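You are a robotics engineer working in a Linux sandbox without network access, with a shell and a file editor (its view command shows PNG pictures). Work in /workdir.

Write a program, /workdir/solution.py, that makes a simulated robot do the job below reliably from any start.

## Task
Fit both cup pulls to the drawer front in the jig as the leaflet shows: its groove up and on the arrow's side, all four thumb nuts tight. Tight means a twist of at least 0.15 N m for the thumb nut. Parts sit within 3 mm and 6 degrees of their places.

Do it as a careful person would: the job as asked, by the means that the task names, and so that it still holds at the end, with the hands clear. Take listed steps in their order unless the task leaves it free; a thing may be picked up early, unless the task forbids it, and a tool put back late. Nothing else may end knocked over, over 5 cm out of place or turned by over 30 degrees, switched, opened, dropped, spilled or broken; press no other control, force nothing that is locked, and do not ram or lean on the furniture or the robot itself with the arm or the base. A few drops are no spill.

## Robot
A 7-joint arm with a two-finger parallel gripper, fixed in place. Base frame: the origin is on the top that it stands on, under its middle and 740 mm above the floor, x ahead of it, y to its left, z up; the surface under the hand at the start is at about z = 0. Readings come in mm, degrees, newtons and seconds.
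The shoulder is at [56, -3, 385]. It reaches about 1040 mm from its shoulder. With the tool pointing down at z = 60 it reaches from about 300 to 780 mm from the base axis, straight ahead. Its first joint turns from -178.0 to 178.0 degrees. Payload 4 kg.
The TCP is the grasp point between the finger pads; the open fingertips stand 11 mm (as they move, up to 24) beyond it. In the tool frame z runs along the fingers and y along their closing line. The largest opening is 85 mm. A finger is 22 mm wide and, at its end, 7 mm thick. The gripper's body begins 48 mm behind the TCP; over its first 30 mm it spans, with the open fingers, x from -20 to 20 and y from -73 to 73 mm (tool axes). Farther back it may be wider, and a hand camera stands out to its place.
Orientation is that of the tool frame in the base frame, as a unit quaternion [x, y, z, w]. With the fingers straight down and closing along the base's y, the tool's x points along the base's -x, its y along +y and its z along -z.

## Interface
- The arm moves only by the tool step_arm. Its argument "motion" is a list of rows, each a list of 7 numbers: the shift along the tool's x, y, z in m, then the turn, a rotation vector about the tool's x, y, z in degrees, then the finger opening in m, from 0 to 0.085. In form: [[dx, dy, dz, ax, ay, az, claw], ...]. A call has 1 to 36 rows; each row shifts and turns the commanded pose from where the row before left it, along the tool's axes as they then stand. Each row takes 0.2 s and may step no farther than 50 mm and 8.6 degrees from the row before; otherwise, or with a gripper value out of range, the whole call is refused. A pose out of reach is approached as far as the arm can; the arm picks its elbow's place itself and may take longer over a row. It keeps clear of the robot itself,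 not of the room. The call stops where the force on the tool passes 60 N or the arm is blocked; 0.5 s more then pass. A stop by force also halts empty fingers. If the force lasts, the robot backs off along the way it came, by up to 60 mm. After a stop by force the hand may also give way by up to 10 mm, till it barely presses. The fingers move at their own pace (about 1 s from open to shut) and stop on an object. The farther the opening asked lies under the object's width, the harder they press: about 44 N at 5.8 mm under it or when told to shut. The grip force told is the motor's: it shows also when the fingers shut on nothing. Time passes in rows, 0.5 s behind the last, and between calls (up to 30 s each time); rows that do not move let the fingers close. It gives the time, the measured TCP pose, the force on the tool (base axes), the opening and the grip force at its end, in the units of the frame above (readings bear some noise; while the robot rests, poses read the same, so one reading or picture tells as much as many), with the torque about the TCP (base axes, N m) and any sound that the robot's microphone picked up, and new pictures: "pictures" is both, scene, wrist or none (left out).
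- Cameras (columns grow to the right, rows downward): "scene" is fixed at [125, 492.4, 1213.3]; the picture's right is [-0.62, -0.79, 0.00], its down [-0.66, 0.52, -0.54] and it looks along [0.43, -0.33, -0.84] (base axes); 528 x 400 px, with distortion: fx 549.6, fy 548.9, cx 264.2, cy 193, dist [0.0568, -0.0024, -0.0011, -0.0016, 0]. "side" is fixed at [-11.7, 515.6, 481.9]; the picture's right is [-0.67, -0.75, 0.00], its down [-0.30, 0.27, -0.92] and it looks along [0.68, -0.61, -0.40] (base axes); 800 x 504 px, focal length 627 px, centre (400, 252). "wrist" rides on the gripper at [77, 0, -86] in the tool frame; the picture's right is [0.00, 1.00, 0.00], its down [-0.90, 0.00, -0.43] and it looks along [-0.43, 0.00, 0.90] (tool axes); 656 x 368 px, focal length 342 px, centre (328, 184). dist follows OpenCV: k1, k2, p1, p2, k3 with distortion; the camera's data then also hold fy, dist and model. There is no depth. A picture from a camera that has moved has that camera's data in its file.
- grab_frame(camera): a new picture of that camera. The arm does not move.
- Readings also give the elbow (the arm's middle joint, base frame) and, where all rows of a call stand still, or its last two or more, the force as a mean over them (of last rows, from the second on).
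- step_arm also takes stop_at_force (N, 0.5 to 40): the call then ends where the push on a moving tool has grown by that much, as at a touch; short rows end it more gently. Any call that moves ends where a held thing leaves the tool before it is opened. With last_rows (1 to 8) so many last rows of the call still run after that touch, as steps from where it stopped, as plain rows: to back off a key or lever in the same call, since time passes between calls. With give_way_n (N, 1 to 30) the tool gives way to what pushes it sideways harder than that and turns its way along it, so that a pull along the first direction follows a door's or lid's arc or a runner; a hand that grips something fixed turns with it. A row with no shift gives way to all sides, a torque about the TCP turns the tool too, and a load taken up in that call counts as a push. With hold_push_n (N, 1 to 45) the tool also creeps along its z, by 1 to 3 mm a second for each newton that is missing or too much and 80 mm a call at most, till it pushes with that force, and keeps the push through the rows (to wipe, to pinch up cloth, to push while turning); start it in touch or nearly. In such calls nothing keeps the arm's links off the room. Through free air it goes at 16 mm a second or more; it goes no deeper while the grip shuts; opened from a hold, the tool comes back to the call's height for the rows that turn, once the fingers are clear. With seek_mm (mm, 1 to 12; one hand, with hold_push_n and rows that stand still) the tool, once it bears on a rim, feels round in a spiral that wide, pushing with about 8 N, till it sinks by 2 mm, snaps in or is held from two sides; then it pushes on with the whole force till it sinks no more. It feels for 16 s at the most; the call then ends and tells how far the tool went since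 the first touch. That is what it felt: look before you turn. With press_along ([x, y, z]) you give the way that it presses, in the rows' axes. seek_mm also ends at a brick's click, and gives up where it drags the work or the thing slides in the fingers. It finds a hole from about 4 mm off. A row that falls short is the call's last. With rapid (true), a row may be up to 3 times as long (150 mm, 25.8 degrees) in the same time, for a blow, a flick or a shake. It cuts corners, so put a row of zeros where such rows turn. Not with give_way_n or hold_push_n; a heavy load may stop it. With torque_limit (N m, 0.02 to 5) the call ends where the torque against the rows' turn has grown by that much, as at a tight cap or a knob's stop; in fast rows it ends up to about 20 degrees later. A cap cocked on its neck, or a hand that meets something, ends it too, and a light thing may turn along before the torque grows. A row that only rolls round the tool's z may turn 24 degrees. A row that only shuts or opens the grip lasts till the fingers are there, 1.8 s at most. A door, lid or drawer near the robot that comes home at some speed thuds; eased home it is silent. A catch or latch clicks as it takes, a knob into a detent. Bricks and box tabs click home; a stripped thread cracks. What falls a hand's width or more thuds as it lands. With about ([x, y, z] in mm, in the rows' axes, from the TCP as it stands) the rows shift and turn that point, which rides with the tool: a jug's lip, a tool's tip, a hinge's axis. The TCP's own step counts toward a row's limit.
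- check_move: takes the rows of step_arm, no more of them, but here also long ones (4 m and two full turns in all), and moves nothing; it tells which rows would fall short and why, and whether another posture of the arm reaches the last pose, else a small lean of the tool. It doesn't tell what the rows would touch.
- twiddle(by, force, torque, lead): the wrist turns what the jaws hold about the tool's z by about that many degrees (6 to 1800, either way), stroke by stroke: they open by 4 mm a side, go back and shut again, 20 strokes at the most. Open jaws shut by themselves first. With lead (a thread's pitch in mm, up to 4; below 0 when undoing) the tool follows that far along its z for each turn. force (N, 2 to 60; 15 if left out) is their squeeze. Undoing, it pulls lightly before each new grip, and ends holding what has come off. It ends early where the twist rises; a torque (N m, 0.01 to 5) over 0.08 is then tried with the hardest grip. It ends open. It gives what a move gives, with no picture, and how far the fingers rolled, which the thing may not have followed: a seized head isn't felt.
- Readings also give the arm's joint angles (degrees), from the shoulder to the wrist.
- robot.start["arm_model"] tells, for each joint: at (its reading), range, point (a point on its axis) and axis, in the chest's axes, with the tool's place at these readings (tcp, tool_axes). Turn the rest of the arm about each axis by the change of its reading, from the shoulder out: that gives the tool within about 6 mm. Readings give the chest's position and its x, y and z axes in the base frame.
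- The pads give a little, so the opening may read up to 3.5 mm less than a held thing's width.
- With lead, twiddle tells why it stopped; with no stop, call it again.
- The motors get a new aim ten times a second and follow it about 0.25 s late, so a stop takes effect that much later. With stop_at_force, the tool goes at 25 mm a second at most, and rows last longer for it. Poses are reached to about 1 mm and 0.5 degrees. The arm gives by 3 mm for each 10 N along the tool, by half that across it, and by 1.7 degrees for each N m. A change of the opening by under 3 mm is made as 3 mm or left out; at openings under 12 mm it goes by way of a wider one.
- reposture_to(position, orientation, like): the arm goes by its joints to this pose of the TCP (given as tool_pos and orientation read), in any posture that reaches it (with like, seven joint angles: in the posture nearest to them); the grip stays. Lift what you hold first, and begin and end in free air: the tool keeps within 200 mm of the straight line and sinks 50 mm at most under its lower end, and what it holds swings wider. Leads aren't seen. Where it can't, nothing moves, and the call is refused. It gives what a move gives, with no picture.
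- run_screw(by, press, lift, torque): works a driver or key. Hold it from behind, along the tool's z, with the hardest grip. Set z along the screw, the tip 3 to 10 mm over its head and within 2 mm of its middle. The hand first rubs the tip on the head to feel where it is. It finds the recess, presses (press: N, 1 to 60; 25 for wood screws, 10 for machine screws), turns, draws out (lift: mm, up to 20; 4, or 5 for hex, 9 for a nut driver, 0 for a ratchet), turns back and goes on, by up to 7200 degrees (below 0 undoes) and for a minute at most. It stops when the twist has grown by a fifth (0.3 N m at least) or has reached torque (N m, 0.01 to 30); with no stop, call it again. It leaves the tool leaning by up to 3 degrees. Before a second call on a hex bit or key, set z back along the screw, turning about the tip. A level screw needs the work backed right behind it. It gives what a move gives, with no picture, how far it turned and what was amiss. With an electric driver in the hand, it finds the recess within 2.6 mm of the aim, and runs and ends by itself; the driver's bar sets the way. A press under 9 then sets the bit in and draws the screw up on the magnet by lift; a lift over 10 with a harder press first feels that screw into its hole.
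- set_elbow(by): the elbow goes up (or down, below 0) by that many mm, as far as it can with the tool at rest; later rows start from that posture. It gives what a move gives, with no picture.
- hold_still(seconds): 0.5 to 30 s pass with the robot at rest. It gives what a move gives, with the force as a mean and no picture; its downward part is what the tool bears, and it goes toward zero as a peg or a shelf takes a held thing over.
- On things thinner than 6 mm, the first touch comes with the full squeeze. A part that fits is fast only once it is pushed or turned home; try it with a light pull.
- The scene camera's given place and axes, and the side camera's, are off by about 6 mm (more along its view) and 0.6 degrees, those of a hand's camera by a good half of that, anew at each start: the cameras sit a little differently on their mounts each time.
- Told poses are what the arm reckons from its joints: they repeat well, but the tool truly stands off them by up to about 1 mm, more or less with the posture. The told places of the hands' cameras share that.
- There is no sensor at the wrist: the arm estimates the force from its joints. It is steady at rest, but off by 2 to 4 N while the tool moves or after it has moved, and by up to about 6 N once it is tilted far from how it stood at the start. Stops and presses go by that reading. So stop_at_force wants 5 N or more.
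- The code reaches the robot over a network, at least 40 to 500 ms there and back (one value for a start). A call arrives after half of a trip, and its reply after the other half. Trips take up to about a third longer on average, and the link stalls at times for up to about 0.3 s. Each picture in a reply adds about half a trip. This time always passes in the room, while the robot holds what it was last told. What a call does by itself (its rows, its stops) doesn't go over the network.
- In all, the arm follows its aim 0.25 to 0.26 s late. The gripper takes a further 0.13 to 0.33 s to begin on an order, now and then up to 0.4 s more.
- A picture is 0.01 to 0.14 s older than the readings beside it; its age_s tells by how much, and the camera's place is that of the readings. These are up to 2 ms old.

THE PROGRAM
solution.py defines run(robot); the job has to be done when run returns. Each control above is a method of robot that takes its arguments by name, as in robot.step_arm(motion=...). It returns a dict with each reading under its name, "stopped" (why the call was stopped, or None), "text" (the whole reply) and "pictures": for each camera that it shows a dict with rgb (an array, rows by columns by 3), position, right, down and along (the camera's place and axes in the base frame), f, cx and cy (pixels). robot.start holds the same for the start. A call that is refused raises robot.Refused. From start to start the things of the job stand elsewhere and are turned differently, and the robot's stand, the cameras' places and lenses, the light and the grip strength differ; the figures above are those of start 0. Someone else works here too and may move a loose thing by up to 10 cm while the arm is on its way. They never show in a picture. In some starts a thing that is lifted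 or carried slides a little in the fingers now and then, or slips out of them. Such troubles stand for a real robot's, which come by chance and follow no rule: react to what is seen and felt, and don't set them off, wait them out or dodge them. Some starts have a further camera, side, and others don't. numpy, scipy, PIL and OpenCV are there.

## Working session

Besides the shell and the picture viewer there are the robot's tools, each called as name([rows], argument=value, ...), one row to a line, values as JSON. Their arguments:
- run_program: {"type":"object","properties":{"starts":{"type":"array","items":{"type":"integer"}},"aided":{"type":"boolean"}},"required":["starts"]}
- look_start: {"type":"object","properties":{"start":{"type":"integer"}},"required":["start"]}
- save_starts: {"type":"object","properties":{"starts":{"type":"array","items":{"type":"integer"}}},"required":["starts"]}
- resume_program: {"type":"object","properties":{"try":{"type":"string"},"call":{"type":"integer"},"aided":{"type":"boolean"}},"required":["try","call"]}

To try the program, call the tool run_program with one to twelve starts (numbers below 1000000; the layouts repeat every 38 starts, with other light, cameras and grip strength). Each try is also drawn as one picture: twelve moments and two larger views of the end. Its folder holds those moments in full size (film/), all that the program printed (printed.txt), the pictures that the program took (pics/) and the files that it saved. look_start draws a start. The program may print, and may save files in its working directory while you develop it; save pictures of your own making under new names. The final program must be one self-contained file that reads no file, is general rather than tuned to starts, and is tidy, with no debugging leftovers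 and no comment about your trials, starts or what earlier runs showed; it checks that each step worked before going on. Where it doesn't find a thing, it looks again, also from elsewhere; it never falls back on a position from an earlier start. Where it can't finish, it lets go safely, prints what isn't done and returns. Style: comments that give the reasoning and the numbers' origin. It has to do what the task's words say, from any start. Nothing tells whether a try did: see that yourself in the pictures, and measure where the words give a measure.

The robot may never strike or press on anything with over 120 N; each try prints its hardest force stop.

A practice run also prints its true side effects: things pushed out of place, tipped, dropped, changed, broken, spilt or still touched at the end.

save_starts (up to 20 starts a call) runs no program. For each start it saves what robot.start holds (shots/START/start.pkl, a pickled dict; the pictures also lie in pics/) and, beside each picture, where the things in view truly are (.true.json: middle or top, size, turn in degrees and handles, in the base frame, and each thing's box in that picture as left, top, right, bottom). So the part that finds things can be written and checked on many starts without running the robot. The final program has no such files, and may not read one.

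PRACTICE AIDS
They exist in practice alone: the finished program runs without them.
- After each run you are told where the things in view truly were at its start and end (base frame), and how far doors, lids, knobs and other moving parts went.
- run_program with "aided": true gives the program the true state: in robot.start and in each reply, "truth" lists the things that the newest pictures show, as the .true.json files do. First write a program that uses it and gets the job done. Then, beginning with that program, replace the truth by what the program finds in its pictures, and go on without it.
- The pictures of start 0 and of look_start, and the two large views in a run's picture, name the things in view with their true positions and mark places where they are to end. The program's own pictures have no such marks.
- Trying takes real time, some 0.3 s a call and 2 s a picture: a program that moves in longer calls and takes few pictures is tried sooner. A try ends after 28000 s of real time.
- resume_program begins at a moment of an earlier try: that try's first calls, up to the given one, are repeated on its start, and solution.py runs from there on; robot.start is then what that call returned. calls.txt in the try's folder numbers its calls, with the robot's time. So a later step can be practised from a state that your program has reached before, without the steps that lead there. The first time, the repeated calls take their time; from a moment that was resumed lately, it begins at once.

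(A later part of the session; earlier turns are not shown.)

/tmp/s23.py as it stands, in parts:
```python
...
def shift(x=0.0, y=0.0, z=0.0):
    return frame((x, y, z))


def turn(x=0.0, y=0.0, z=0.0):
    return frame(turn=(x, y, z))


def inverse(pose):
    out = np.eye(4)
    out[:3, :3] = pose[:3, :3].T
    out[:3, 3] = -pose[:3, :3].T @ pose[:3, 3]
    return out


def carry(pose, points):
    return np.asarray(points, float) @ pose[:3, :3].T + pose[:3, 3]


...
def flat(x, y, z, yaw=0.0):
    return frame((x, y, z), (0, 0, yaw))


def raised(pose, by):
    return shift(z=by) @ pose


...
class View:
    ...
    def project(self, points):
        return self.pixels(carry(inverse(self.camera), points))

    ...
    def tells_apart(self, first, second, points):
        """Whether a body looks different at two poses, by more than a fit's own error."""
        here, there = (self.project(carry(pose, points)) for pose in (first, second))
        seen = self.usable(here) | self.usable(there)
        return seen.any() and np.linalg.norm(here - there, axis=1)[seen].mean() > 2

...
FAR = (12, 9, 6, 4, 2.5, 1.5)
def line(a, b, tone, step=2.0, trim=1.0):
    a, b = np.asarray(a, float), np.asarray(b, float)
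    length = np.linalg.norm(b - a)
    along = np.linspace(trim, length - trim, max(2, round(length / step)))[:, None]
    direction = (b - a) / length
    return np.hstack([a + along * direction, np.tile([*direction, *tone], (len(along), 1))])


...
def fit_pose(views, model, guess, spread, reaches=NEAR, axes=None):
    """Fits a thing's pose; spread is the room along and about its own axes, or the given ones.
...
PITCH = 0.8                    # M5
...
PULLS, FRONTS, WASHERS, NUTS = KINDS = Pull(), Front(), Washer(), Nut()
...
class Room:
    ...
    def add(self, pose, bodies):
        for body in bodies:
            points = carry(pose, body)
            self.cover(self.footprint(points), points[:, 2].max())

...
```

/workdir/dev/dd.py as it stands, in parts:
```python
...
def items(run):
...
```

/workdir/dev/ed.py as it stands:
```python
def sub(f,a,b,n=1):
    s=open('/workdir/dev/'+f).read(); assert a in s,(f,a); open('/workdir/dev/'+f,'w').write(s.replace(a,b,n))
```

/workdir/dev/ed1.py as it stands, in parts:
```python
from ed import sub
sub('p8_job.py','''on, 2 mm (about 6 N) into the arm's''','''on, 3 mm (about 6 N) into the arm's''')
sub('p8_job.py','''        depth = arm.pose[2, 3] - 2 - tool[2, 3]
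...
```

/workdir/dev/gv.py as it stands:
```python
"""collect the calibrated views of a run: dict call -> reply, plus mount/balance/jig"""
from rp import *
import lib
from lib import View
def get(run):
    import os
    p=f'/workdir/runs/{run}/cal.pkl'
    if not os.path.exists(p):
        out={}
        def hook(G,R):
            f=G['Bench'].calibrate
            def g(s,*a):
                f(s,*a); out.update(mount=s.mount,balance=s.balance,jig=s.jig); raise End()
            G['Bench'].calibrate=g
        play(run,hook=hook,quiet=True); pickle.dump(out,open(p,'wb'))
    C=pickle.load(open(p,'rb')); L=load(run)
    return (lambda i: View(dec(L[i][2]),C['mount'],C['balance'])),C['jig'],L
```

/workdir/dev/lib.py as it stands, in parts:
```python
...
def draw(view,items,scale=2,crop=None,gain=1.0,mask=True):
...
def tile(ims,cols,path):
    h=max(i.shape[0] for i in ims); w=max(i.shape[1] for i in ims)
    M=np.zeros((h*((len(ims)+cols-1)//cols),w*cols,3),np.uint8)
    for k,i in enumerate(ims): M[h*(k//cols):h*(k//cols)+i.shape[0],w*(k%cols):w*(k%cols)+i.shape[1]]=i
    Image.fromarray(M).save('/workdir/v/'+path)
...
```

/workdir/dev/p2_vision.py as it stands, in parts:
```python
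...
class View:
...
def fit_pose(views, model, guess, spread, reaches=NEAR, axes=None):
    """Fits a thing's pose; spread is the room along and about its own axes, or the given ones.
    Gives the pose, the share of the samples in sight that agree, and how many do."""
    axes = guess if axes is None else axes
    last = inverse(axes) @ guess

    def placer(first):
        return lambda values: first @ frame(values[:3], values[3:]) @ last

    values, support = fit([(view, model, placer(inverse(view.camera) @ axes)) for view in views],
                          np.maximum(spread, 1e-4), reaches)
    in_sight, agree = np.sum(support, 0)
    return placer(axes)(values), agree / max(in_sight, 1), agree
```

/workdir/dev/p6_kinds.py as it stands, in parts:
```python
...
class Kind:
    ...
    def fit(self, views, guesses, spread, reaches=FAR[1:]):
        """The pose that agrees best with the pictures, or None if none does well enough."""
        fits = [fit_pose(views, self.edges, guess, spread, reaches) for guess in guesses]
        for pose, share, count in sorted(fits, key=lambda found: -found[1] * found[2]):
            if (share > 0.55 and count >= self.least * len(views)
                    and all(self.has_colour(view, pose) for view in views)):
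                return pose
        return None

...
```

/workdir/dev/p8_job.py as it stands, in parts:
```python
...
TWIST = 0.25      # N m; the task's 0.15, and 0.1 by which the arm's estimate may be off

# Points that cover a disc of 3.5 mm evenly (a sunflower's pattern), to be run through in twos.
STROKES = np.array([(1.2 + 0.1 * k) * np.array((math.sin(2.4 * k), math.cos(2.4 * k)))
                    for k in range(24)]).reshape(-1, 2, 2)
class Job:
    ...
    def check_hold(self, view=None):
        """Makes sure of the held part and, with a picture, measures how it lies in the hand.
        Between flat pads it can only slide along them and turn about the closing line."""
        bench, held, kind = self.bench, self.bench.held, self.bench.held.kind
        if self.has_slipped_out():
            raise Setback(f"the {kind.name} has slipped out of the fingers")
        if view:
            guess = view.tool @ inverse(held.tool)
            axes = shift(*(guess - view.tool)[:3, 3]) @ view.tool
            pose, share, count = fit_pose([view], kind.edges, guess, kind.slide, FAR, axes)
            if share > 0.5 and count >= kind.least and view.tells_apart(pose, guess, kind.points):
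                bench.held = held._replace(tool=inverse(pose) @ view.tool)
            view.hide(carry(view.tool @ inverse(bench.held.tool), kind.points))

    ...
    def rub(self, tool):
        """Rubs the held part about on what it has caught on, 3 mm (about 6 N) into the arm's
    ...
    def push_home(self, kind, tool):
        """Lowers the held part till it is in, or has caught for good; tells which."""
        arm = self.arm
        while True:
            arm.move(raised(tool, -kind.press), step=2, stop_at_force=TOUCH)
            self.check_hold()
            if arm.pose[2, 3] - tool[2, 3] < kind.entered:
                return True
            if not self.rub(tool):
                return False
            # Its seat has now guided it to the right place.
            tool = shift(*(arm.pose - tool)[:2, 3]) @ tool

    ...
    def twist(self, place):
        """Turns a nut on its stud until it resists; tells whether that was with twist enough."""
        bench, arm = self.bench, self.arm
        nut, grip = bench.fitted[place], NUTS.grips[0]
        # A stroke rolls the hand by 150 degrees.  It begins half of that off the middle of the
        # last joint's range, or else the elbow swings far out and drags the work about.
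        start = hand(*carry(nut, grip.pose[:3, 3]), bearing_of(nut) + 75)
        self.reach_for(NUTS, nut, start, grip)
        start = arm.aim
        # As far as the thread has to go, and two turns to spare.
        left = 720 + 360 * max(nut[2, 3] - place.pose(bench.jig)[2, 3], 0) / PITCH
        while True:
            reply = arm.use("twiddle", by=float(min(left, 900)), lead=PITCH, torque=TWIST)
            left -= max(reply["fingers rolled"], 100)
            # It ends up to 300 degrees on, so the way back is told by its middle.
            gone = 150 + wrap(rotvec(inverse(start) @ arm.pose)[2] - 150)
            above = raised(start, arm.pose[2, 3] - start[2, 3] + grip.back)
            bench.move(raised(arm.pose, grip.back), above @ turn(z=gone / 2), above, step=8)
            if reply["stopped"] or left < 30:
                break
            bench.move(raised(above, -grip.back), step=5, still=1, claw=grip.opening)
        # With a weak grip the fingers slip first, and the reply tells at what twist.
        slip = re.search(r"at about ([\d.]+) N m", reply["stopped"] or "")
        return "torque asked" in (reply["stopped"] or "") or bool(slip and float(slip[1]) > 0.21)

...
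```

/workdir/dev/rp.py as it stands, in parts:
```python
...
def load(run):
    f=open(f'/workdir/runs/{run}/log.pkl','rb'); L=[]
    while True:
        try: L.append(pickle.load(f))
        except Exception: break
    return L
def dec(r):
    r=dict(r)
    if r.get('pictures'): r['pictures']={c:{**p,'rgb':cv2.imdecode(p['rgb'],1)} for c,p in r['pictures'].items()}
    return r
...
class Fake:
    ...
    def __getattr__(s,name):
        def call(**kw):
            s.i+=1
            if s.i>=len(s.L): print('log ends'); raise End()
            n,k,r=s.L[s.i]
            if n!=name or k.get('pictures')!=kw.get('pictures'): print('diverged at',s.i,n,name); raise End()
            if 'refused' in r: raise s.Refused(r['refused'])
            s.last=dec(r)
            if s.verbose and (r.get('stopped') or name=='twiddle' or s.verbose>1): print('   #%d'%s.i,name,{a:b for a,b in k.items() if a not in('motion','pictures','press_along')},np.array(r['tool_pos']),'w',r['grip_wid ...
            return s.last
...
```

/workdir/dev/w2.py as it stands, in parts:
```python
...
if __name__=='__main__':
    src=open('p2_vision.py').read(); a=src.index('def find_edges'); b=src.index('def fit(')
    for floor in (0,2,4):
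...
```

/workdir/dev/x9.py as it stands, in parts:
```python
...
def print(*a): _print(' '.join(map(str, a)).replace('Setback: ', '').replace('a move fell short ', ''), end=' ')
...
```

View /workdir/v/a.png

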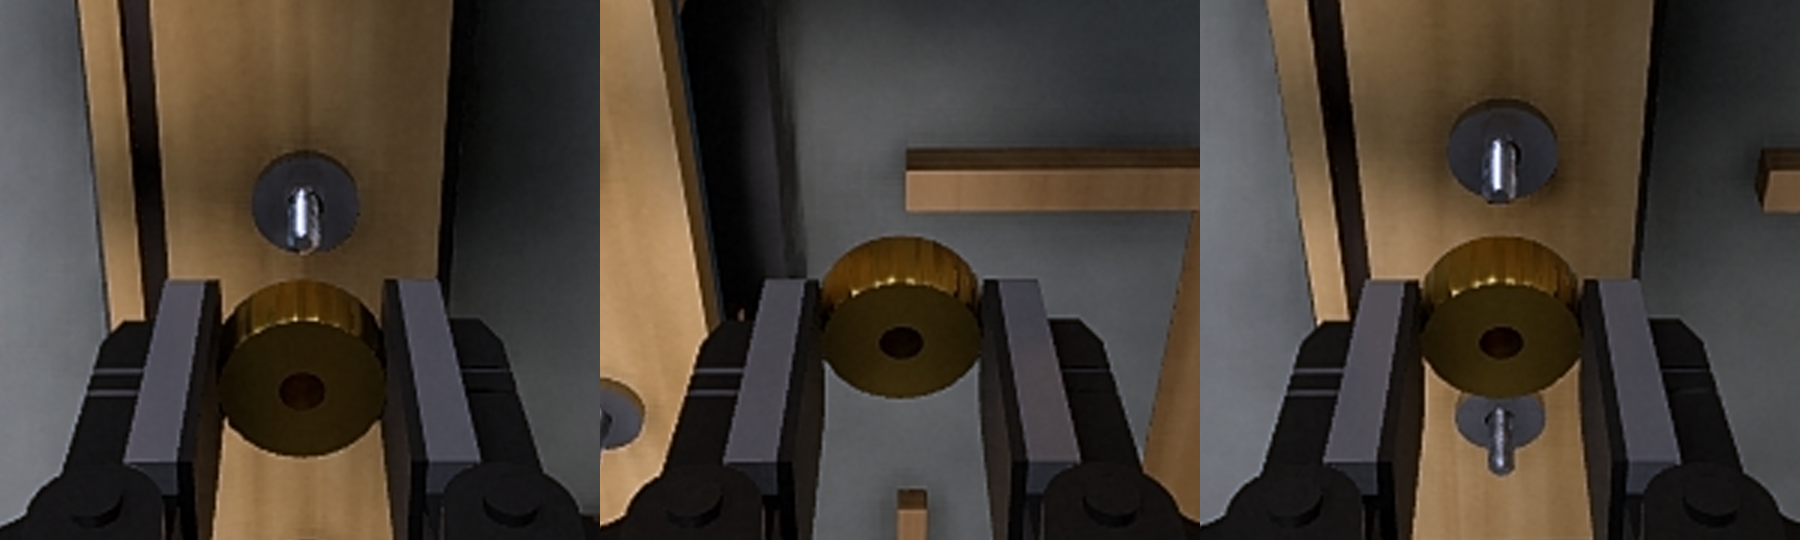

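```bash
cd /workdir/dev; head -42 /tmp/r32.txt | cut -c1-130; timeout 400 python -u rp.py 023_start28 2>&1 | head -36 | cut -c1-130
```

```text
#9 jig (600.2 -39.1 -0.4|-0.1 0.0 -0.0) mount (0.1 2.0 -2.5|0.5 -0.1 -0.2) [0.9 1.  1.1]
  pull [[265, -49, 40], [265, 66, 36]]
  drawer front [[0, -103, 34]]
  washer [[-235, -16, 19], [-295, -16, 19], [-295, -71, 19], [-235, -71, 20]]
  thumb nut [[-236, 54, 20], [-247, 104, 22], [-295, 114, 23], [-295, 53, 22]]
#15 measure pull (865.4 -88.9 38.6|-0.2 0.1 -0.7) true [865. -90.  41.] y-180.0 t0
#19  took lean 20 roll -6 w 41.5 cost 0 off (-0.3 0.0 0.6|0.0 0.0 0.0)
#23  seat (0.3 0.1 -0.4|0.0 0.0 -0.0)
   #26 step_arm {'stop_at_force': 6.0} [672.7 -39.4  61.7] w 41.5 F [-0.2  1.   2.4]  stopped in row 6: touch
#43  SLID (-0.5 -0.0 0.6|-0.1 -2.1 -0.3)
#43  seat (0.2 0.6 -0.0|0.1 -0.0 -0.0)
   #48 step_arm {'stop_at_force': 6.0} [672.8 -38.7  66.9] w 42.0 F [-0.4  1.5  4.3]  stopped in row 5: touch
#63  SLID (-2.1 -0.1 4.6|-0.2 -2.1 -0.2)
#65  seat (-0.2 0.8 -0.2|0.0 0.0 -0.0)
   #68 step_arm {'stop_at_force': 6.0} [672.3 -38.5  67.9] w 42.0 F [-0.5  0.6  2.1]  stopped in row 6: touch
#74  in (-0.6 0.5 -0.1|0.1 0.0 -0.1)
#79 measure pull (674.8 -38.5 53.2|-0.1 0.1 -0.5) true [675. -40.  57.] y180.0 t0
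#79  sits True (-0.4 0.8 -0.8|0.1 0.1 -0.5)
#81 measure pull (865.3 26.4 38.6|-0.1 -0.5 -1.3) true [865.  25.  41.] y-180.0 t0
#85  took lean 20 roll 2 w 42.0 cost 0 off (-0.5 -0.0 0.5|0.0 0.0 0.0)
#89  seat (-0.1 -0.1 -0.5|0.0 -0.0 -0.0)
   #92 step_arm {'stop_at_force': 6.0} [522.  -38.9  63.7] w 41.5 F [0.3 1.2 0.6]  stopped in row 5: touch
   #94 step_arm {'stop_at_force': 6.0} [521.8 -39.9  61.9] w 41.5 F [0.3 0.9 1.6]  stopped in row 3: touch
#111  seat (0.1 -0.1 0.0|0.0 -0.0 -0.0)
   #116 step_arm {'stop_at_force': 6.0} [522.3 -39.2  61.9] w 41.5 F [0.  2.9 0.9]  stopped in row 5: touch
#116  in (0.5 -0.2 1.5|-0.1 -0.2 0.2)
#121 measure pull (525.6 -38.8 54.5|0.3 -0.3 -1.0) true [526. -40.  57.] y180.0 t0
#121  sits True (0.4 0.1 0.5|0.4 -0.3 -1.0)
#123 measure drawer front (601.1 -142.0 34.4|-0.0 -0.0 -0.2) true [ 600. -143.   27.] y-180.0 t0
#127  took lean 0 roll -15 w 58.0 cost 0 off (0.1 0.0 0.1|0.0 0.0 0.0)
#130  seat (0.0 0.4 0.0|0.3 -0.0 0.0)
   #135 step_arm {'stop_at_force': 6.0} [601.4 -38.6  74.6] w 58.0 F [-2.5  2.   2.2]  stopped in row 20: touch
#135  in (1.2 0.5 0.6|0.5 -0.1 -0.0)
#140 measure drawer front (601.6 -38.4 70.7|0.4 -0.1 -0.2) true [601. -39.  63.] y-180.0 t0
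#140  sits True (1.4 0.7 0.6|0.5 -0.1 -0.2)
#142 measure washer (365.6 -54.9 19.6|-0.0 -0.8 0.6) true [365. -55.  19.] y-180.0 t0
#146  took lean 0 roll -10 w 18.0 cost 0 off (-0.1 0.0 0.5|0.0 0.0 0.0)
#148  seat (0.9 0.7 0.0|0.1 -0.0 0.0)
#153  in (1.3 0.6 4.3|90.2 0.1 -0.2)
#158 measure washer (708.0 -44.8 73.0|-0.0 2.6 0.2) true [708. -46.  72.] y179.0 t0
#158  sits True (0.8 0.6 -0.1|0.1 2.6 0.2)
#160 measure washer (365.5 -109.7 19.3|-0.0 -0.5 0.4) true [ 365. -110.   19.] y-180.0 t0
#9 jig (600.4 -39.8 0.3|0.0 -0.0 0.0) mount (0.9 -0.1 5.5|-0.2 0.3 -0.1) [0.9 1.  1.2]
  pull [[265, -51, 37], [265, 65, 38]]
  drawer front [[0, -103, 34]]
  washer [[-235, -15, 19], [-295, -15, 19], [-296, -70, 19], [-235, -70, 19], [32, -266, 20], [8, -265, 20], [-1, -279, 20], [19, 
  thumb nut [[-228, 50, 21], [-221, 121, 21], [-295, 116, 22], [-295, 56, 22]]
#15 measure pull (865.3 -89.7 39.2|-0.1 -0.2 -1.5) true [865. -90.  41.] y-180.0 t0
#19  took lean 20 roll -6 w 41.6 cost 0 off (-0.5 0.0 0.1|0.0 0.0 0.0)
#21  SLID (-0.4 0.2 -0.7|-0.0 -1.6 0.1)
#23  seat (-0.0 -0.0 -0.1|0.1 0.0 -0.0)
   #26 step_arm {'stop_at_force': 6.0} [672.7 -40.   63. ] w 41.6 F [-2.3  1.1 -1. ]  stopped in row 6: touch
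#43  seat (0.2 0.1 -0.1|-0.0 0.0 -0.0)
   #48 step_arm {'stop_at_force': 6.0} [671.9 -39.3  62.4] w 41.6 F [-3.8  1.2 -0.4]  stopped in row 6: touch
#48  in (-0.6 0.3 1.3|-0.0 0.2 -0.2)
#53 measure pull (675.5 -38.9 54.7|0.3 -0.3 -0.9) true [676. -39.  57.] y180.0 t0
#53  sits True (0.1 0.8 -0.2|0.3 -0.3 -0.9)
#55 measure pull (865.2 25.6 38.6|0.0 -0.4 -0.8) true [865.  25.  41.] y-180.0 t0
#59  took lean 20 roll 2 w 41.6 cost 0 off (0.2 -0.0 0.4|0.0 0.0 0.0)
#61  SLID (-0.3 -0.0 -0.6|-0.1 -1.7 -0.1)
#63  seat (0.2 -0.0 0.1|-0.0 -0.0 -0.0)
   #68 step_arm {'stop_at_force': 6.0} [523.3 -40.2  62.7] w 41.6 F [-2.8  1.3 -0.1]  stopped in row 5: touch
#75  in (0.2 0.3 -0.0|0.0 0.1 -0.1)
#80 measure pull (525.5 -39.0 54.5|0.6 -0.4 -0.9) true [526. -39.  57.] y-180.0 t0
#80  sits True (0.1 0.8 -0.3|0.5 -0.4 -0.9)
#82 measure drawer front (600.4 -142.8 35.3|0.1 0.1 0.0) true [ 600. -143.   27.] y-180.0 t0
#86  took lean 0 roll -15 w 58.0 cost 0 off (-0.2 0.0 0.0|0.0 0.0 0.0)
   #88 step_arm {} [ 600.3 -107.7  123.2] w 20.8 F [-1.3 -0.2 -0.5]  stopped in row 5: the held thing left the tool
Setback: a move fell short (stopped in row 5: the held thing left the tool; the commanded pose is now the measured one).
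#90 jig (600.4 -39.8 0.3|0.0 -0.0 0.0)
#92 measure drawer front (601.7 -124.1 35.8|-0.1 0.0 0.1) true [ 601. -124.   27.] y180.0 t0
#96  took lean 0 roll -13 w 58.0 cost 0 off (-0.2 0.0 0.5|0.0 0.0 0.0)
#99  seat (0.4 0.7 -0.0|0.1 0.0 -0.0)
   #101 step_arm {'stop_at_force': 6.0} [601.  -39.5  75.6] w 58.0 F [-0.8 -0.2  0.1]  stopped in row 21: touch
#101  in (0.8 0.3 1.3|-0.0 0.1 -0.1)
#106 measure drawer front (600.5 -39.3 71.1|0.2 0.0 -0.2) true [600. -40.  63.] y-180.0 t0
#106  sits True (0.1 0.5 0.3|0.2 0.1 -0.2)
#110 measure washer None 
```

```bash
cd /workdir/dev; python - <<'EOF'
from rp import *
for s in (24,25,26,27,28,29,30,32):
    L=load('023_start%d'%s); line=''
    for i,(n,k,r) in enumerate(L[:125]):
        if n!='step_arm': continue
        if k['motion'][-1][6]==0 and 41<r['grip_width']<43 and r['tool_pos'][0]<800:
            if r.get('pictures'):
                T=[t for t in r['truth'] if 'cup' in t['name'] and t['centre'][2]>70]
                if T and abs(r['tool_pos'][1]-L[i-1][2]['tool_pos'][1])>20 or T and abs(r['tool_pos'][1]-L[i-2][2]['tool_pos'][1])>20: 
                    if line.endswith('*'): line=line[:line.rindex('\n')]
                    line+='\n  #%d dz%.1f t%d*'%(i,r['tool_pos'][2]-T[0]['centre'][2],T[0]['tilt'])
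            elif r['tool_pos'][2]<67: line+=' %s%.1f/%.0f'%('T' if 'stop_at_force' in k else '',r['tool_pos'][2],r['contact_force'][2])
    print(s,line)
EOF
```

```text
24 
  #23 dz3.4 t1* T62.1/-0
  #43 dz3.5 t0* T62.2/-2 60.8/1 T60.6/-0
25 
  #23 dz3.6 t1* T61.7/1
  #43 dz4.5 t0* T63.5/0 61.8/1 T61.6/2
26 
  #23 dz3.3 t1* 65.6/-0 65.6/-2 T61.8/-1 62.1/4 62.0/5 62.0/3 61.8/2 61.8/3 61.7/4 61.5/3 61.3/2 60.4/2 T60.0/6
  #51 dz3.9 t0* T60.7/4
27 
  #23 dz4.5 t2* T63.1/0
  #40 dz3.9 t1* T62.5/0
28 
  #23 dz4.7 t2* T63.0/-1 62.8/3 62.8/5 63.1/4 63.1/3 62.9/3 62.6/4 62.8/3 62.8/2 62.4/2 62.3/4 62.7/2 62.7/1
  #43 dz3.7 t1* T62.4/-0
  #63 dz3.2 t2* T62.7/-0 62.5/6 62.4/6 62.5/3 62.3/5 62.0/4 61.4/4 T61.0/7
29 
  #23 dz3.3 t2* T62.6/2 62.5/8 62.5/7 62.5/6 62.5/6 62.5/5 62.3/7 62.0/5 62.2/5 62.1/5 61.2/6 T60.9/7 62.1/-0
  #51 dz4.8 t0* T64.0/-1 63.5/3 63.6/4 62.1/1 T62.0/0
  #75 dz4.3 t0* T63.5/-2 63.0/4 62.7/4 62.7/3 62.6/3 62.3/4 61.5/5 T61.1/8
30 
  #23 dz3.2 t1* 66.6/0 66.9/-0 66.6/0 T61.6/2 61.7/7 60.6/7 60.5/5 60.0/5 T60.1/3
  #48 dz3.6 t4* T61.6/3
32 
  #23 dz4.5 t0* 66.9/-0 66.7/-0 T61.7/2 61.6/7 61.6/7 61.6/6 61.5/7 61.5/8 61.5/10 61.5/8 61.5/7 61.5/7 61.4/9 61.4/8 61.5/3
  #43 dz3.8 t1* T66.9/4 66.8/10 66.8/10 66.8/8 66.7/8 66.7/9 66.7/10 66.6/8 66.5/7 66.4/7 66.6/9 66.5/7 66.6/4
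  #65 dz9.2 t2* 66.9/7 66.6/7 T66.0/10
  #89 dz4.0 t0* 66.3/1 T63.7/1 61.8/6 T61.9/2 61.8/9 61.8/9 61.8/8 61.8/8 61.8/9 61.8/9 61.8/7 61.8/7 61.8/9 61.8/10 61.8/8 61.7/6
  #111 dz4.4 t0* T61.9/1
```

```bash
cd /workdir/dev; cat > /tmp/e.py <<'EOF'
from ed import sub
sub('p8_job.py','''            guess = view.tool @ inverse(held.tool)
            axes = shift(*(guess - view.tool)[:3, 3]) @ view.tool
            pose, share, count = fit_pose([view], kind.edges, guess, kind.slide, FAR, axes)
            if share > 0.5 and count >= kind.least and view.tells_apart(pose, guess, kind.points):
''','''            meant = view.tool @ inverse(held.tool)
            axes = shift(*(meant - view.tool)[:3, 3]) @ view.tool
            pose, share, count = max((fit_pose([view], kind.edges, raised(meant, -sunk), kind.slide,
                                               FAR, axes) for sunk in (0, 4, 8, 12)),
                                     key=lambda found: found[1] * found[2])
            if share > 0.5 and count >= kind.least and view.tells_apart(pose, meant, kind.points):
''')
sub('p8_job.py','''            if not self.rub(tool):
                return False
''','''            if not self.rub(tool):
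                # A pull's pocket is so shallow that it may have been in all along.
                return kind is PULLS and arm.pose[2, 3] - tool[2, 3] < kind.lead_in
''')
sub('p8_job.py','''by=float(min(left, 900)), lead=PITCH, torque=TWIST)''','''by=float(min(left, 900)), lead=PITCH, torque=TWIST,
                            force=SQUEEZE)''')
sub('p8_job.py','''
# Points that cover''','''SQUEEZE = 40.0    # N; under a light squeeze the pads slide round a tight nut without feeling it

# Points that cover''')
EOF
PYTHONPATH=. python /tmp/e.py
cat > hs.py <<'EOF'
"""hold fits vs truth; python hs.py RUN..."""
import gv,sys
from lib import *
for run in sys.argv[1:]:
    V,jig,L=gv.get(run); out=[]; nominal={}
    for i,(n,k,r) in enumerate(L):
        if n=='step_arm' and r.get('pictures') and k['motion'][-1][6]==0 and r['grip_width']>10:
            v=V(i); P=v.tool
            kind=min(KINDS,key=lambda K:abs(K.grips[0].width-r['grip_width']))
            T=[t for t in r.get('truth',[]) if kind.name.split()[-1] in t['name'] and np.linalg.norm(carry(inverse(P),t['centre'])-(0,0,15))<32]
            if not T: continue
            t=T[0]; top={'pull':-2.5,'drawer front':8,'washer':1.5,'thumb nut':6.5}[kind.name]
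            true=flat(*np.add(t['centre'],(0,0,top)),t['yaw']+180)
            res=[]
            for up in (0,3,6,9):
                meant=raised(true,up); axes = shift(*(meant - P)[:3, 3]) @ P
                fits=[fit_pose([v], kind.edges, raised(meant, -sunk), kind.slide,FAR, axes) for sunk in (0, 4, 8, 12)]
                pose,share,count=max(fits,key=lambda f:f[1]*f[2])
                res.append('%+.0f'%(pose[2,3]-true[2,3]) if share>0.5 and count>=kind.least else 'x')
            out.append(kind.name[0]+''.join(res).replace('+0','0').replace('-0','0'))
    print(run,' '.join(out))
EOF
time python hs.py 023_start32 023_start26 023_start25 023_start30
```

```text
023_start32 p-2-4-30 p-10-10 p-2-1-2-2 p-1-1-10 p-2-20-1 p-1-20-1 p-2-2-10 p-1-1-1-1 p-1-100 p-1-1-1-1 d-1-1-1-1 d0000 wxxxx wxxxx wxxxx wxxxx wxxxx wxxxx w-1-1-1-1 w0+10+1 txxxx txxxx t-2-1-1-1 txxxx txxxx t0000 t0000 txxxx t0000 t+1000 t0-100 t0-100 txxxx t-1-1-1-1 t0000
023_start26 p0+1+1+1 p0000 pxxx0 p-3-1x+1 d0000 d0000 w-1-1-1-1 w00-1-1 w-1-1-1-1 w0000 w-1-100 w0000 w-1-1-1-1 w0000 t0000 t-2-1-1-2 t-1-2-1-1 t-1-1-1-1 t-1-1-1-1 t-1-1-1-1 t-1-1-1-1 t-1-1-1-1
023_start25 p-1-1-1+1 p-20+10 p0000 p0000 d0000 d0000 wxxxx w0+1+1+1 wxxxx w+1+1+1+2 w+10+1+1 w+2+2+2+2 wxxxx w+1+1+1+2 t+10+1+1 t000+1 t+1+100 t0000 t+1+1+1+1 txxxx t+1+10+1 t+1+10+1
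023_start30 p0000 p-1-1-1-1 p-5-5-3-2 p0000 d0000 d0000 wxxxx w000-1 w0000 w-1-1-1-1 wxxxx w00+1+1 w-1-1-1-1 w-1-1-10 t0000 t0000 t-1-1-1-1 t0000 t-1-1-1-1 t-1-1-1-1 t-1-1-1-1 t-1-1-1-1
real	0m21.137s
user	0m20.593s
sys	0m0.376s
```

```bash
cd /workdir/dev; sed -i 's/^            res=\[\]/            true=shift(*(-P[:3,1]*(inverse(P)@true)[1,3]))@true; res=[]/' hs.py; sed -i "s/if share>0.5 and count>=kind.least else 'x')/if share>0.5 and count>=kind.least else 'x')\n            res.append('(%.0f)'%(share*10))/" hs.py;  python hs.py 023_start32 023_start26 023_start25 023_start30
```

```text
023_start32 p-2-3-2-2(8) p0000(9) p-2-2-2-2(8) p-1-1-1-1(8) p-1-2-1-1(8) p-1-2-10(8) p-2-2-2-1(7) p-1-1-1-1(7) p0-1-10(8) p-1-1-1-1(8) d-1-1-1-1(8) d0000(9) w00+1+1(10) w0000(10) w-1-1-1-1(10) w-1-100(9) w000-1(10) w+1+100(9) w-1-1-1-1(9) w+1+10+1(9) t0000(10) t0000(10) t-1-1-1-1(10) t-1-100(10) t-1-10-1(10) t00+10(10) t00-1+1(10) t0-1-10(10) t0-1-1-1(10) t00+1-1(10) t+1000(10) t0000(10) t-1-1-1-1(10) t-1-1-1-1(10) t0000(10)
023_start26 p+1+2+2+1(7) p000-1(8) p-1x00(5) p-3-2-2+1(5) d0000(8) d00-10(8) w-1-1-1-1(9) w0000(10) w-1-1-1-1(9) w0000(9) w-1000(9) w00-10(9) w-1-1-1-1(9) w00-10(9) t-1000(10) t-1-1-1-1(10) t-1-1-1-1(10) t-1-1-1-1(10) t-1-1-1-1(10) t-1-1-1-1(10) t-1-1-1-1(10) t-1-1-1-1(10)
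023_start25 p-1-1-1-1(8) p0000(8) p00+10(8) p0000(9) d0000(8) d0000(9) w+1+1+1+1(8) w00+1+1(10) wx+1+2+2(9) w+1+1+2+2(10) w+1+1+1+1(9) w+2+2+2+2(10) w+2+2+2+2(9) w+1+2+2+2(10) t+10+1+1(10) t0000(10) t+1+1+1+1(10) t0000(10) t0+10+1(10) t+1+1+2+2(10) t+1+1+1+1(10) t+1+1+1+1(10)
023_start30 p-1+1+1+1(7) p-1-10-1(8) p-1-5-1-1(6) p000-1(7) d0000(8) d0000(9) w-1-1-1-2(8) w-1000(9) w-100-1(9) w-1-1-1-1(9) w-2-1-1-1(8) w00+10(10) w-1-1-10(9) w-1-1-1-1(9) t-1000(10) t0000(10) t-2-2-2-1(10) t00-10(10) t-2-1-1-1(10) t-1-1-1-1(10) t-1-1-1-1(10) t-1-1-1-1(10)
```

```bash
cd /workdir/dev; cat > /tmp/e.py <<'EOF'
from ed import sub
sub('p8_job.py','''            pose, share, count = max((fit_pose([view], kind.edges, raised(meant, -sunk), kind.slide,
                                               FAR, axes) for sunk in (0, 4, 8, 12)),
                                     key=lambda found: found[1] * found[2])
''','''            unslid, *slid = (fit_pose([view], kind.edges, raised(meant, -by), kind.slide, FAR, axes)
                             for by in (0, 4, 8, 12))
            best = max(slid, key=merit)
            pose, share, count = best if merit(best) > 1.2 * merit(unslid) else unslid
''')
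sub('p2_vision.py','''    return placer(axes)(values), agree / max(in_sight, 1), agree
''','''    return placer(axes)(values), agree / max(in_sight, 1), agree


def merit(found):
    _, share, count = found
    return share * count
''')
sub('p6_kinds.py','''sorted(fits, key=lambda found: -found[1] * found[2]):''','''sorted(fits, key=merit, reverse=True):''')
EOF
PYTHONPATH=. python /tmp/e.py
(timeout 500 python -u rp.py 022_start18 > /tmp/r18.txt 2>&1 &) ; timeout 500 python -u rp.py 022_start20 > /tmp/r20.txt 2>&1; for f in /tmp/r18.txt /tmp/r20.txt; do grep -v touch $f | head -32 | cut -c1-150; echo; done
```

```text
#9 jig (600.4 -89.5 1.7|0.3 0.0 -0.0) mount (-0.1 -0.3 -4.6|-0.0 -0.1 0.1) [1.  0.9 1.1]
  pull [[265, -50, 41], [265, 64, 38]]
  drawer front [[0, -103, 34]]
  washer [[-235, -14, 18], [-295, -14, 19], [-295, -69, 19], [-235, -69, 18]]
  thumb nut [[-236, 57, 21], [-295, 56, 23], [-235, 116, 22], [-297, 102, 22]]
#15 measure pull (865.1 -138.9 40.3|0.4 0.2 -1.3) true [ 865. -140.   41.] y-180.0 t0
#19  took lean 20 roll -10 w 41.5 cost 0 off (-0.3 0.0 0.5|0.0 0.0 0.0)
#21  SLID (-0.9 0.2 0.3|-0.0 -1.5 -0.0)
#23  seat (-0.2 0.1 -0.3|-0.0 0.0 -0.0)
#32  in (-1.5 0.4 0.2|0.2 0.0 0.1)
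#37 measure pull (674.8 -89.0 56.2|0.5 -0.4 0.7) true [674. -90.  57.] y-180.0 t0
#37  sits True (-0.6 0.1 0.0|0.2 -0.4 0.7)
#39 measure pull (865.1 -23.9 40.6|0.4 -0.3 -1.0) true [865. -25.  41.] y-180.0 t0
#43  took lean 15 roll -2 w 41.5 cost 0 off (0.0 0.0 -0.3|0.0 0.0 0.0)
(DROP pull). #49 jig (600.4 -89.5 1.7|0.3 0.0 -0.0)
#53 measure pull None 
#56 measure pull (807.1 -90.2 36.8|-1.0 9.3 116.8) true [807. -93.  34.] y179.0 t117
#56  plan None
no loose pull can be found and taken. #71 jig (600.4 -89.5 1.7|0.3 0.0 -0.0)
#73 measure pull (806.9 -89.8 36.9|-0.9 8.9 116.7) true [807. -93.  34.] y179.0 t117
#73  plan None
no loose pull can be found and taken. #89 jig (600.4 -89.5 1.7|0.3 0.0 -0.0)
#91 measure pull (806.9 -89.9 37.1|-0.8 9.0 116.7) true [807. -93.  34.] y179.0 t117
#91  plan None
no loose pull can be found and taken. #107 jig (600.4 -89.5 1.7|0.3 0.0 -0.0)
#109 measure pull (807.0 -89.9 36.9|-0.8 8.9 116.8) true [807. -93.  34.] y179.0 t117
#109  plan None
no loose pull can be found and taken. #125 jig (600.4 -89.5 1.7|0.3 0.0 -0.0)
#127 measure pull (807.0 -89.7 36.9|-0.9 8.8 116.8) true [807. -93.  34.] y179.0 t117
#127  plan None
no loose pull can be found and taken. Stopped: 6 tries have failed. Not done: 1 x pull to fit, 1 x drawer front to fit, 4 x washer to fit, 4 x thumb n

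#9 jig (600.0 -40.1 0.5|-0.0 0.0 0.0) mount (0.3 -3.6 -6.1|-0.0 -0.0 0.1) [0.9 1.  1.2]
  pull [[265, 65, 39], [265, -50, 38]]
  drawer front [[0, -103, 34]]
  washer [[-295, -15, 20], [-235, -15, 19], [-295, -70, 19], [-235, -70, 19]]
  thumb nut [[-236, 55, 21], [-236, 115, 22], [-293, 110, 20], [-295, 55, 22]]
#15 measure pull (864.9 -90.3 39.0|0.1 0.1 0.2) true [865. -90.  41.] y-180.0 t0
#19  took lean 20 roll -7 w 41.7 cost 0 off (0.2 0.0 0.1|0.0 0.0 0.0)
(DROP pull). #25 jig (600.0 -40.1 0.5|-0.0 0.0 0.0)
#29 measure pull None 
#31 measure pull (864.9 24.9 39.0|-0.1 0.1 -0.3) true [865.  25.  41.] y-180.0 t0
#35  took lean 15 roll 2 w 41.7 cost 0 off (0.9 -0.0 0.1|0.0 0.0 0.0)
#39  seat (-0.1 0.2 -0.1|0.0 0.0 -0.0)
#45  in (0.2 -0.3 0.2|0.1 0.0 -0.1)
#50 measure pull (675.2 -40.0 55.2|-0.2 -0.2 -1.3) true [675. -40.  57.] y180.0 t0
#50  sits True (0.2 0.1 0.3|-0.2 -0.3 -1.3)
#52 measure pull (811.4 -147.0 27.3|-31.1 0.9 113.0) true [ 809. -148.   27.] y149.0 t113
#52  plan None
no loose pull can be found and taken. #68 jig (600.0 -40.1 0.5|-0.0 0.0 0.0)
#70 measure pull (811.3 -147.2 26.9|-31.1 1.1 112.8) true [ 809. -148.   27.] y149.0 t113
#70  plan None
no loose pull can be found and taken. #86 jig (600.0 -40.1 0.5|-0.0 0.0 0.0)
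#88 measure pull (811.3 -146.9 27.3|-31.1 1.2 112.8) true [ 809. -148.   27.] y149.0 t113
#88  plan None
no loose pull can be found and taken. #104 jig (600.0 -40.1 0.5|-0.0 0.0 0.0)
#106 measure pull (811.2 -147.1 27.4|-31.2 1.1 112.8) true [ 809. -148.   27.] y149.0 t113
#106  plan None
no loose pull can be found and taken. #122 jig (600.0 -40.1 0.5|-0.0 0.0 0.0)
#124 measure pull (811.3 -147.0 27.2|-31.1 1.0 113.0) true [ 809. -148.   27.] y149.0 t113
#124  plan None
no loose pull can be found and taken. #140 jig (600.0 -40.1 0.5|-0.0 0.0 0.0)
#142 measure pull (811.3 -147.0 27.4|-31.2 1.3 112.7) true [ 809. -148.   27.] y149.0 t113
#142  plan None
```

```bash
cd /workdir/dev; python - <<'EOF'
from rp import *
L=load('022_start20')
for t in L[0][2]['truth']: print({k:v for k,v in t.items() if k not in('box',)})
for t in L[52][2]['truth']:
    if 'cup' in t['name']: print(t)
EOF
cat b2.py; python - <<'EOF'
import gv
from lib import *
V,jig,L=gv.get('022_start20')
p=flat(811.4,-147,27.3,-31.1)@turn(y=0.9)@turn(x=113)
ims=[]
for i in (51,52):
    v=V(i); u,y=v.project(p[:3,3]).astype(int); ims.append(draw(v,[(p,pull_edges)],3,(max(u-100,0),max(y-90,0),u+100,y+90),mask=False))
V,jig,L=gv.get('022_start18')
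p=flat(807.1,-90.2,36.8,-1)@turn(y=9.3)@turn(x=116.8)
for i in (56,):
    v=V(i); u,y=v.project(p[:3,3]).astype(int); ims.append(draw(v,[(p,pull_edges)],3,(max(u-100,0),max(y-90,0),u+100,y+90),mask=False))
tile(ims,3,'a.png')
EOF
```

```text
{'name': 'drawer front', 'centre': [600.0, -143.0, 27.0], 'size': [300.0, 58.0, 16.0], 'yaw': -180.0, 'tilt': 0, 'foot_top_z': [19.0, 35.0]}
{'name': 'copper cup pull', 'centre': [865.0, -90.0, 41.0], 'size': [104.0, 42.0, 57.0], 'yaw': -180.0, 'tilt': 0, 'foot_top_z': [13.0, 70.0]}
{'name': 'copper cup pull', 'centre': [865.0, 25.0, 41.0], 'size': [104.0, 42.0, 57.0], 'yaw': -180.0, 'tilt': 0, 'foot_top_z': [13.0, 70.0]}
{'name': 'thick washer', 'centre': [365.0, -110.0, 19.0], 'size': [18.0, 18.0, 3.0], 'yaw': -180.0, 'tilt': 0, 'foot_top_z': [17.0, 20.0]}
{'name': 'thick washer', 'centre': [305.0, -110.0, 19.0], 'size': [18.0, 18.0, 3.0], 'yaw': -180.0, 'tilt': 0, 'foot_top_z': [17.0, 20.0]}
{'name': 'thick washer', 'centre': [365.0, -55.0, 19.0], 'size': [18.0, 18.0, 3.0], 'yaw': -180.0, 'tilt': 0, 'foot_top_z': [17.0, 20.0]}
{'name': 'thick washer', 'centre': [305.0, -55.0, 19.0], 'size': [18.0, 18.0, 3.0], 'yaw': -180.0, 'tilt': 0, 'foot_top_z': [17.0, 20.0]}
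{'name': 'thumb nut', 'centre': [365.0, 15.0, 16.0], 'size': [22.0, 22.0, 13.0], 'yaw': 180.0, 'tilt': 0, 'foot_top_z': [9.0, 22.0]}
{'name': 'thumb nut', 'centre': [305.0, 15.0, 16.0], 'size': [22.0, 22.0, 13.0], 'yaw': 180.0, 'tilt': 0, 'foot_top_z': [9.0, 22.0]}
{'name': 'thumb nut', 'centre': [365.0, 75.0, 16.0], 'size': [22.0, 22.0, 13.0], 'yaw': 180.0, 'tilt': 0, 'foot_top_z': [9.0, 22.0]}
{'name': 'thumb nut', 'centre': [305.0, 75.0, 16.0], 'size': [22.0, 22.0, 13.0], 'yaw': 180.0, 'tilt': 0, 'foot_top_z': [9.0, 22.0]}
{'name': 'drawer leaflet', 'centre': [677.0, -368.0, 133.0], 'size': [420.0, 193.0, 265.0], 'yaw': -165.0, 'tilt': 0, 'foot_top_z': [0.0, 265.0]}
{'name': 'copper cup pull', 'centre': [809.0, -148.0, 27.0], 'size': [104.0, 42.0, 57.0], 'yaw': 149.0, 'tilt': 113, 'foot_top_z': [-3.0, 58.0]}
{'name': 'copper cup pull', 'centre': [675.0, -40.0, 57.0], 'size': [104.0, 42.0, 57.0], 'yaw': 180.0, 'tilt': 0, 'foot_top_z': [29.0, 86.0]}
from lib import *
import pickle,time
def show(name,room,kind,pose,place):
    t=time.time(); w=room.plan(kind,pose,raised(place.pose(room.jig),kind.short))
    print(name,'%.1fs'%(time.time()-t),None if w is None else 'last %s w %d cost %d pick lean %.0f roll %.0f; end %s tilt %.0f lean %.0f roll %.0f'%(w[3],w[1].width,w[1].cost,lean_of(w[0]@w[1].pose),roll_of(w[0]@w[1].pose),w[2][:3,3].round(),tilt_of(w[2]),lean_of(w[2]@w[1].pose),roll_of(w[2]@w[1].pose)))
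    return w
if __name__=='__main__':
    jig,rests,loose,pose=pickle.load(open('/tmp/st_018_start0_31.pkl','rb'))
    room=Room(jig)
    for r in rests: room.add(r,CRADLE)
    show('L0',room,PULLS,pose,PLACES[1])
    show('pull',room,PULLS,rests[0],PLACES[1])
    for roll in (25,113,-90,-126): show('pull roll %d'%roll,room,PULLS,resting(flat(700,70,0,20)@turn(x=roll),PULL,9),PLACES[1])
    room.add(PLACES[2].pose(jig),[FRONT])
    show('washer',room,WASHERS,flat(355,-55,20),PLACES[3])
    show('washer mat',room,WASHERS,flat(355,-55,12),PLACES[3])
    for roll in (0,48,90,180):
        for yaw in (0,90,-90)[:1 if roll in(0,180) else 3]:
            show('nut %d %d'%(roll,yaw),room,NUTS,resting(flat(400,20,0,yaw)@turn(x=roll),NUTS.points,9),PLACES[8])
```

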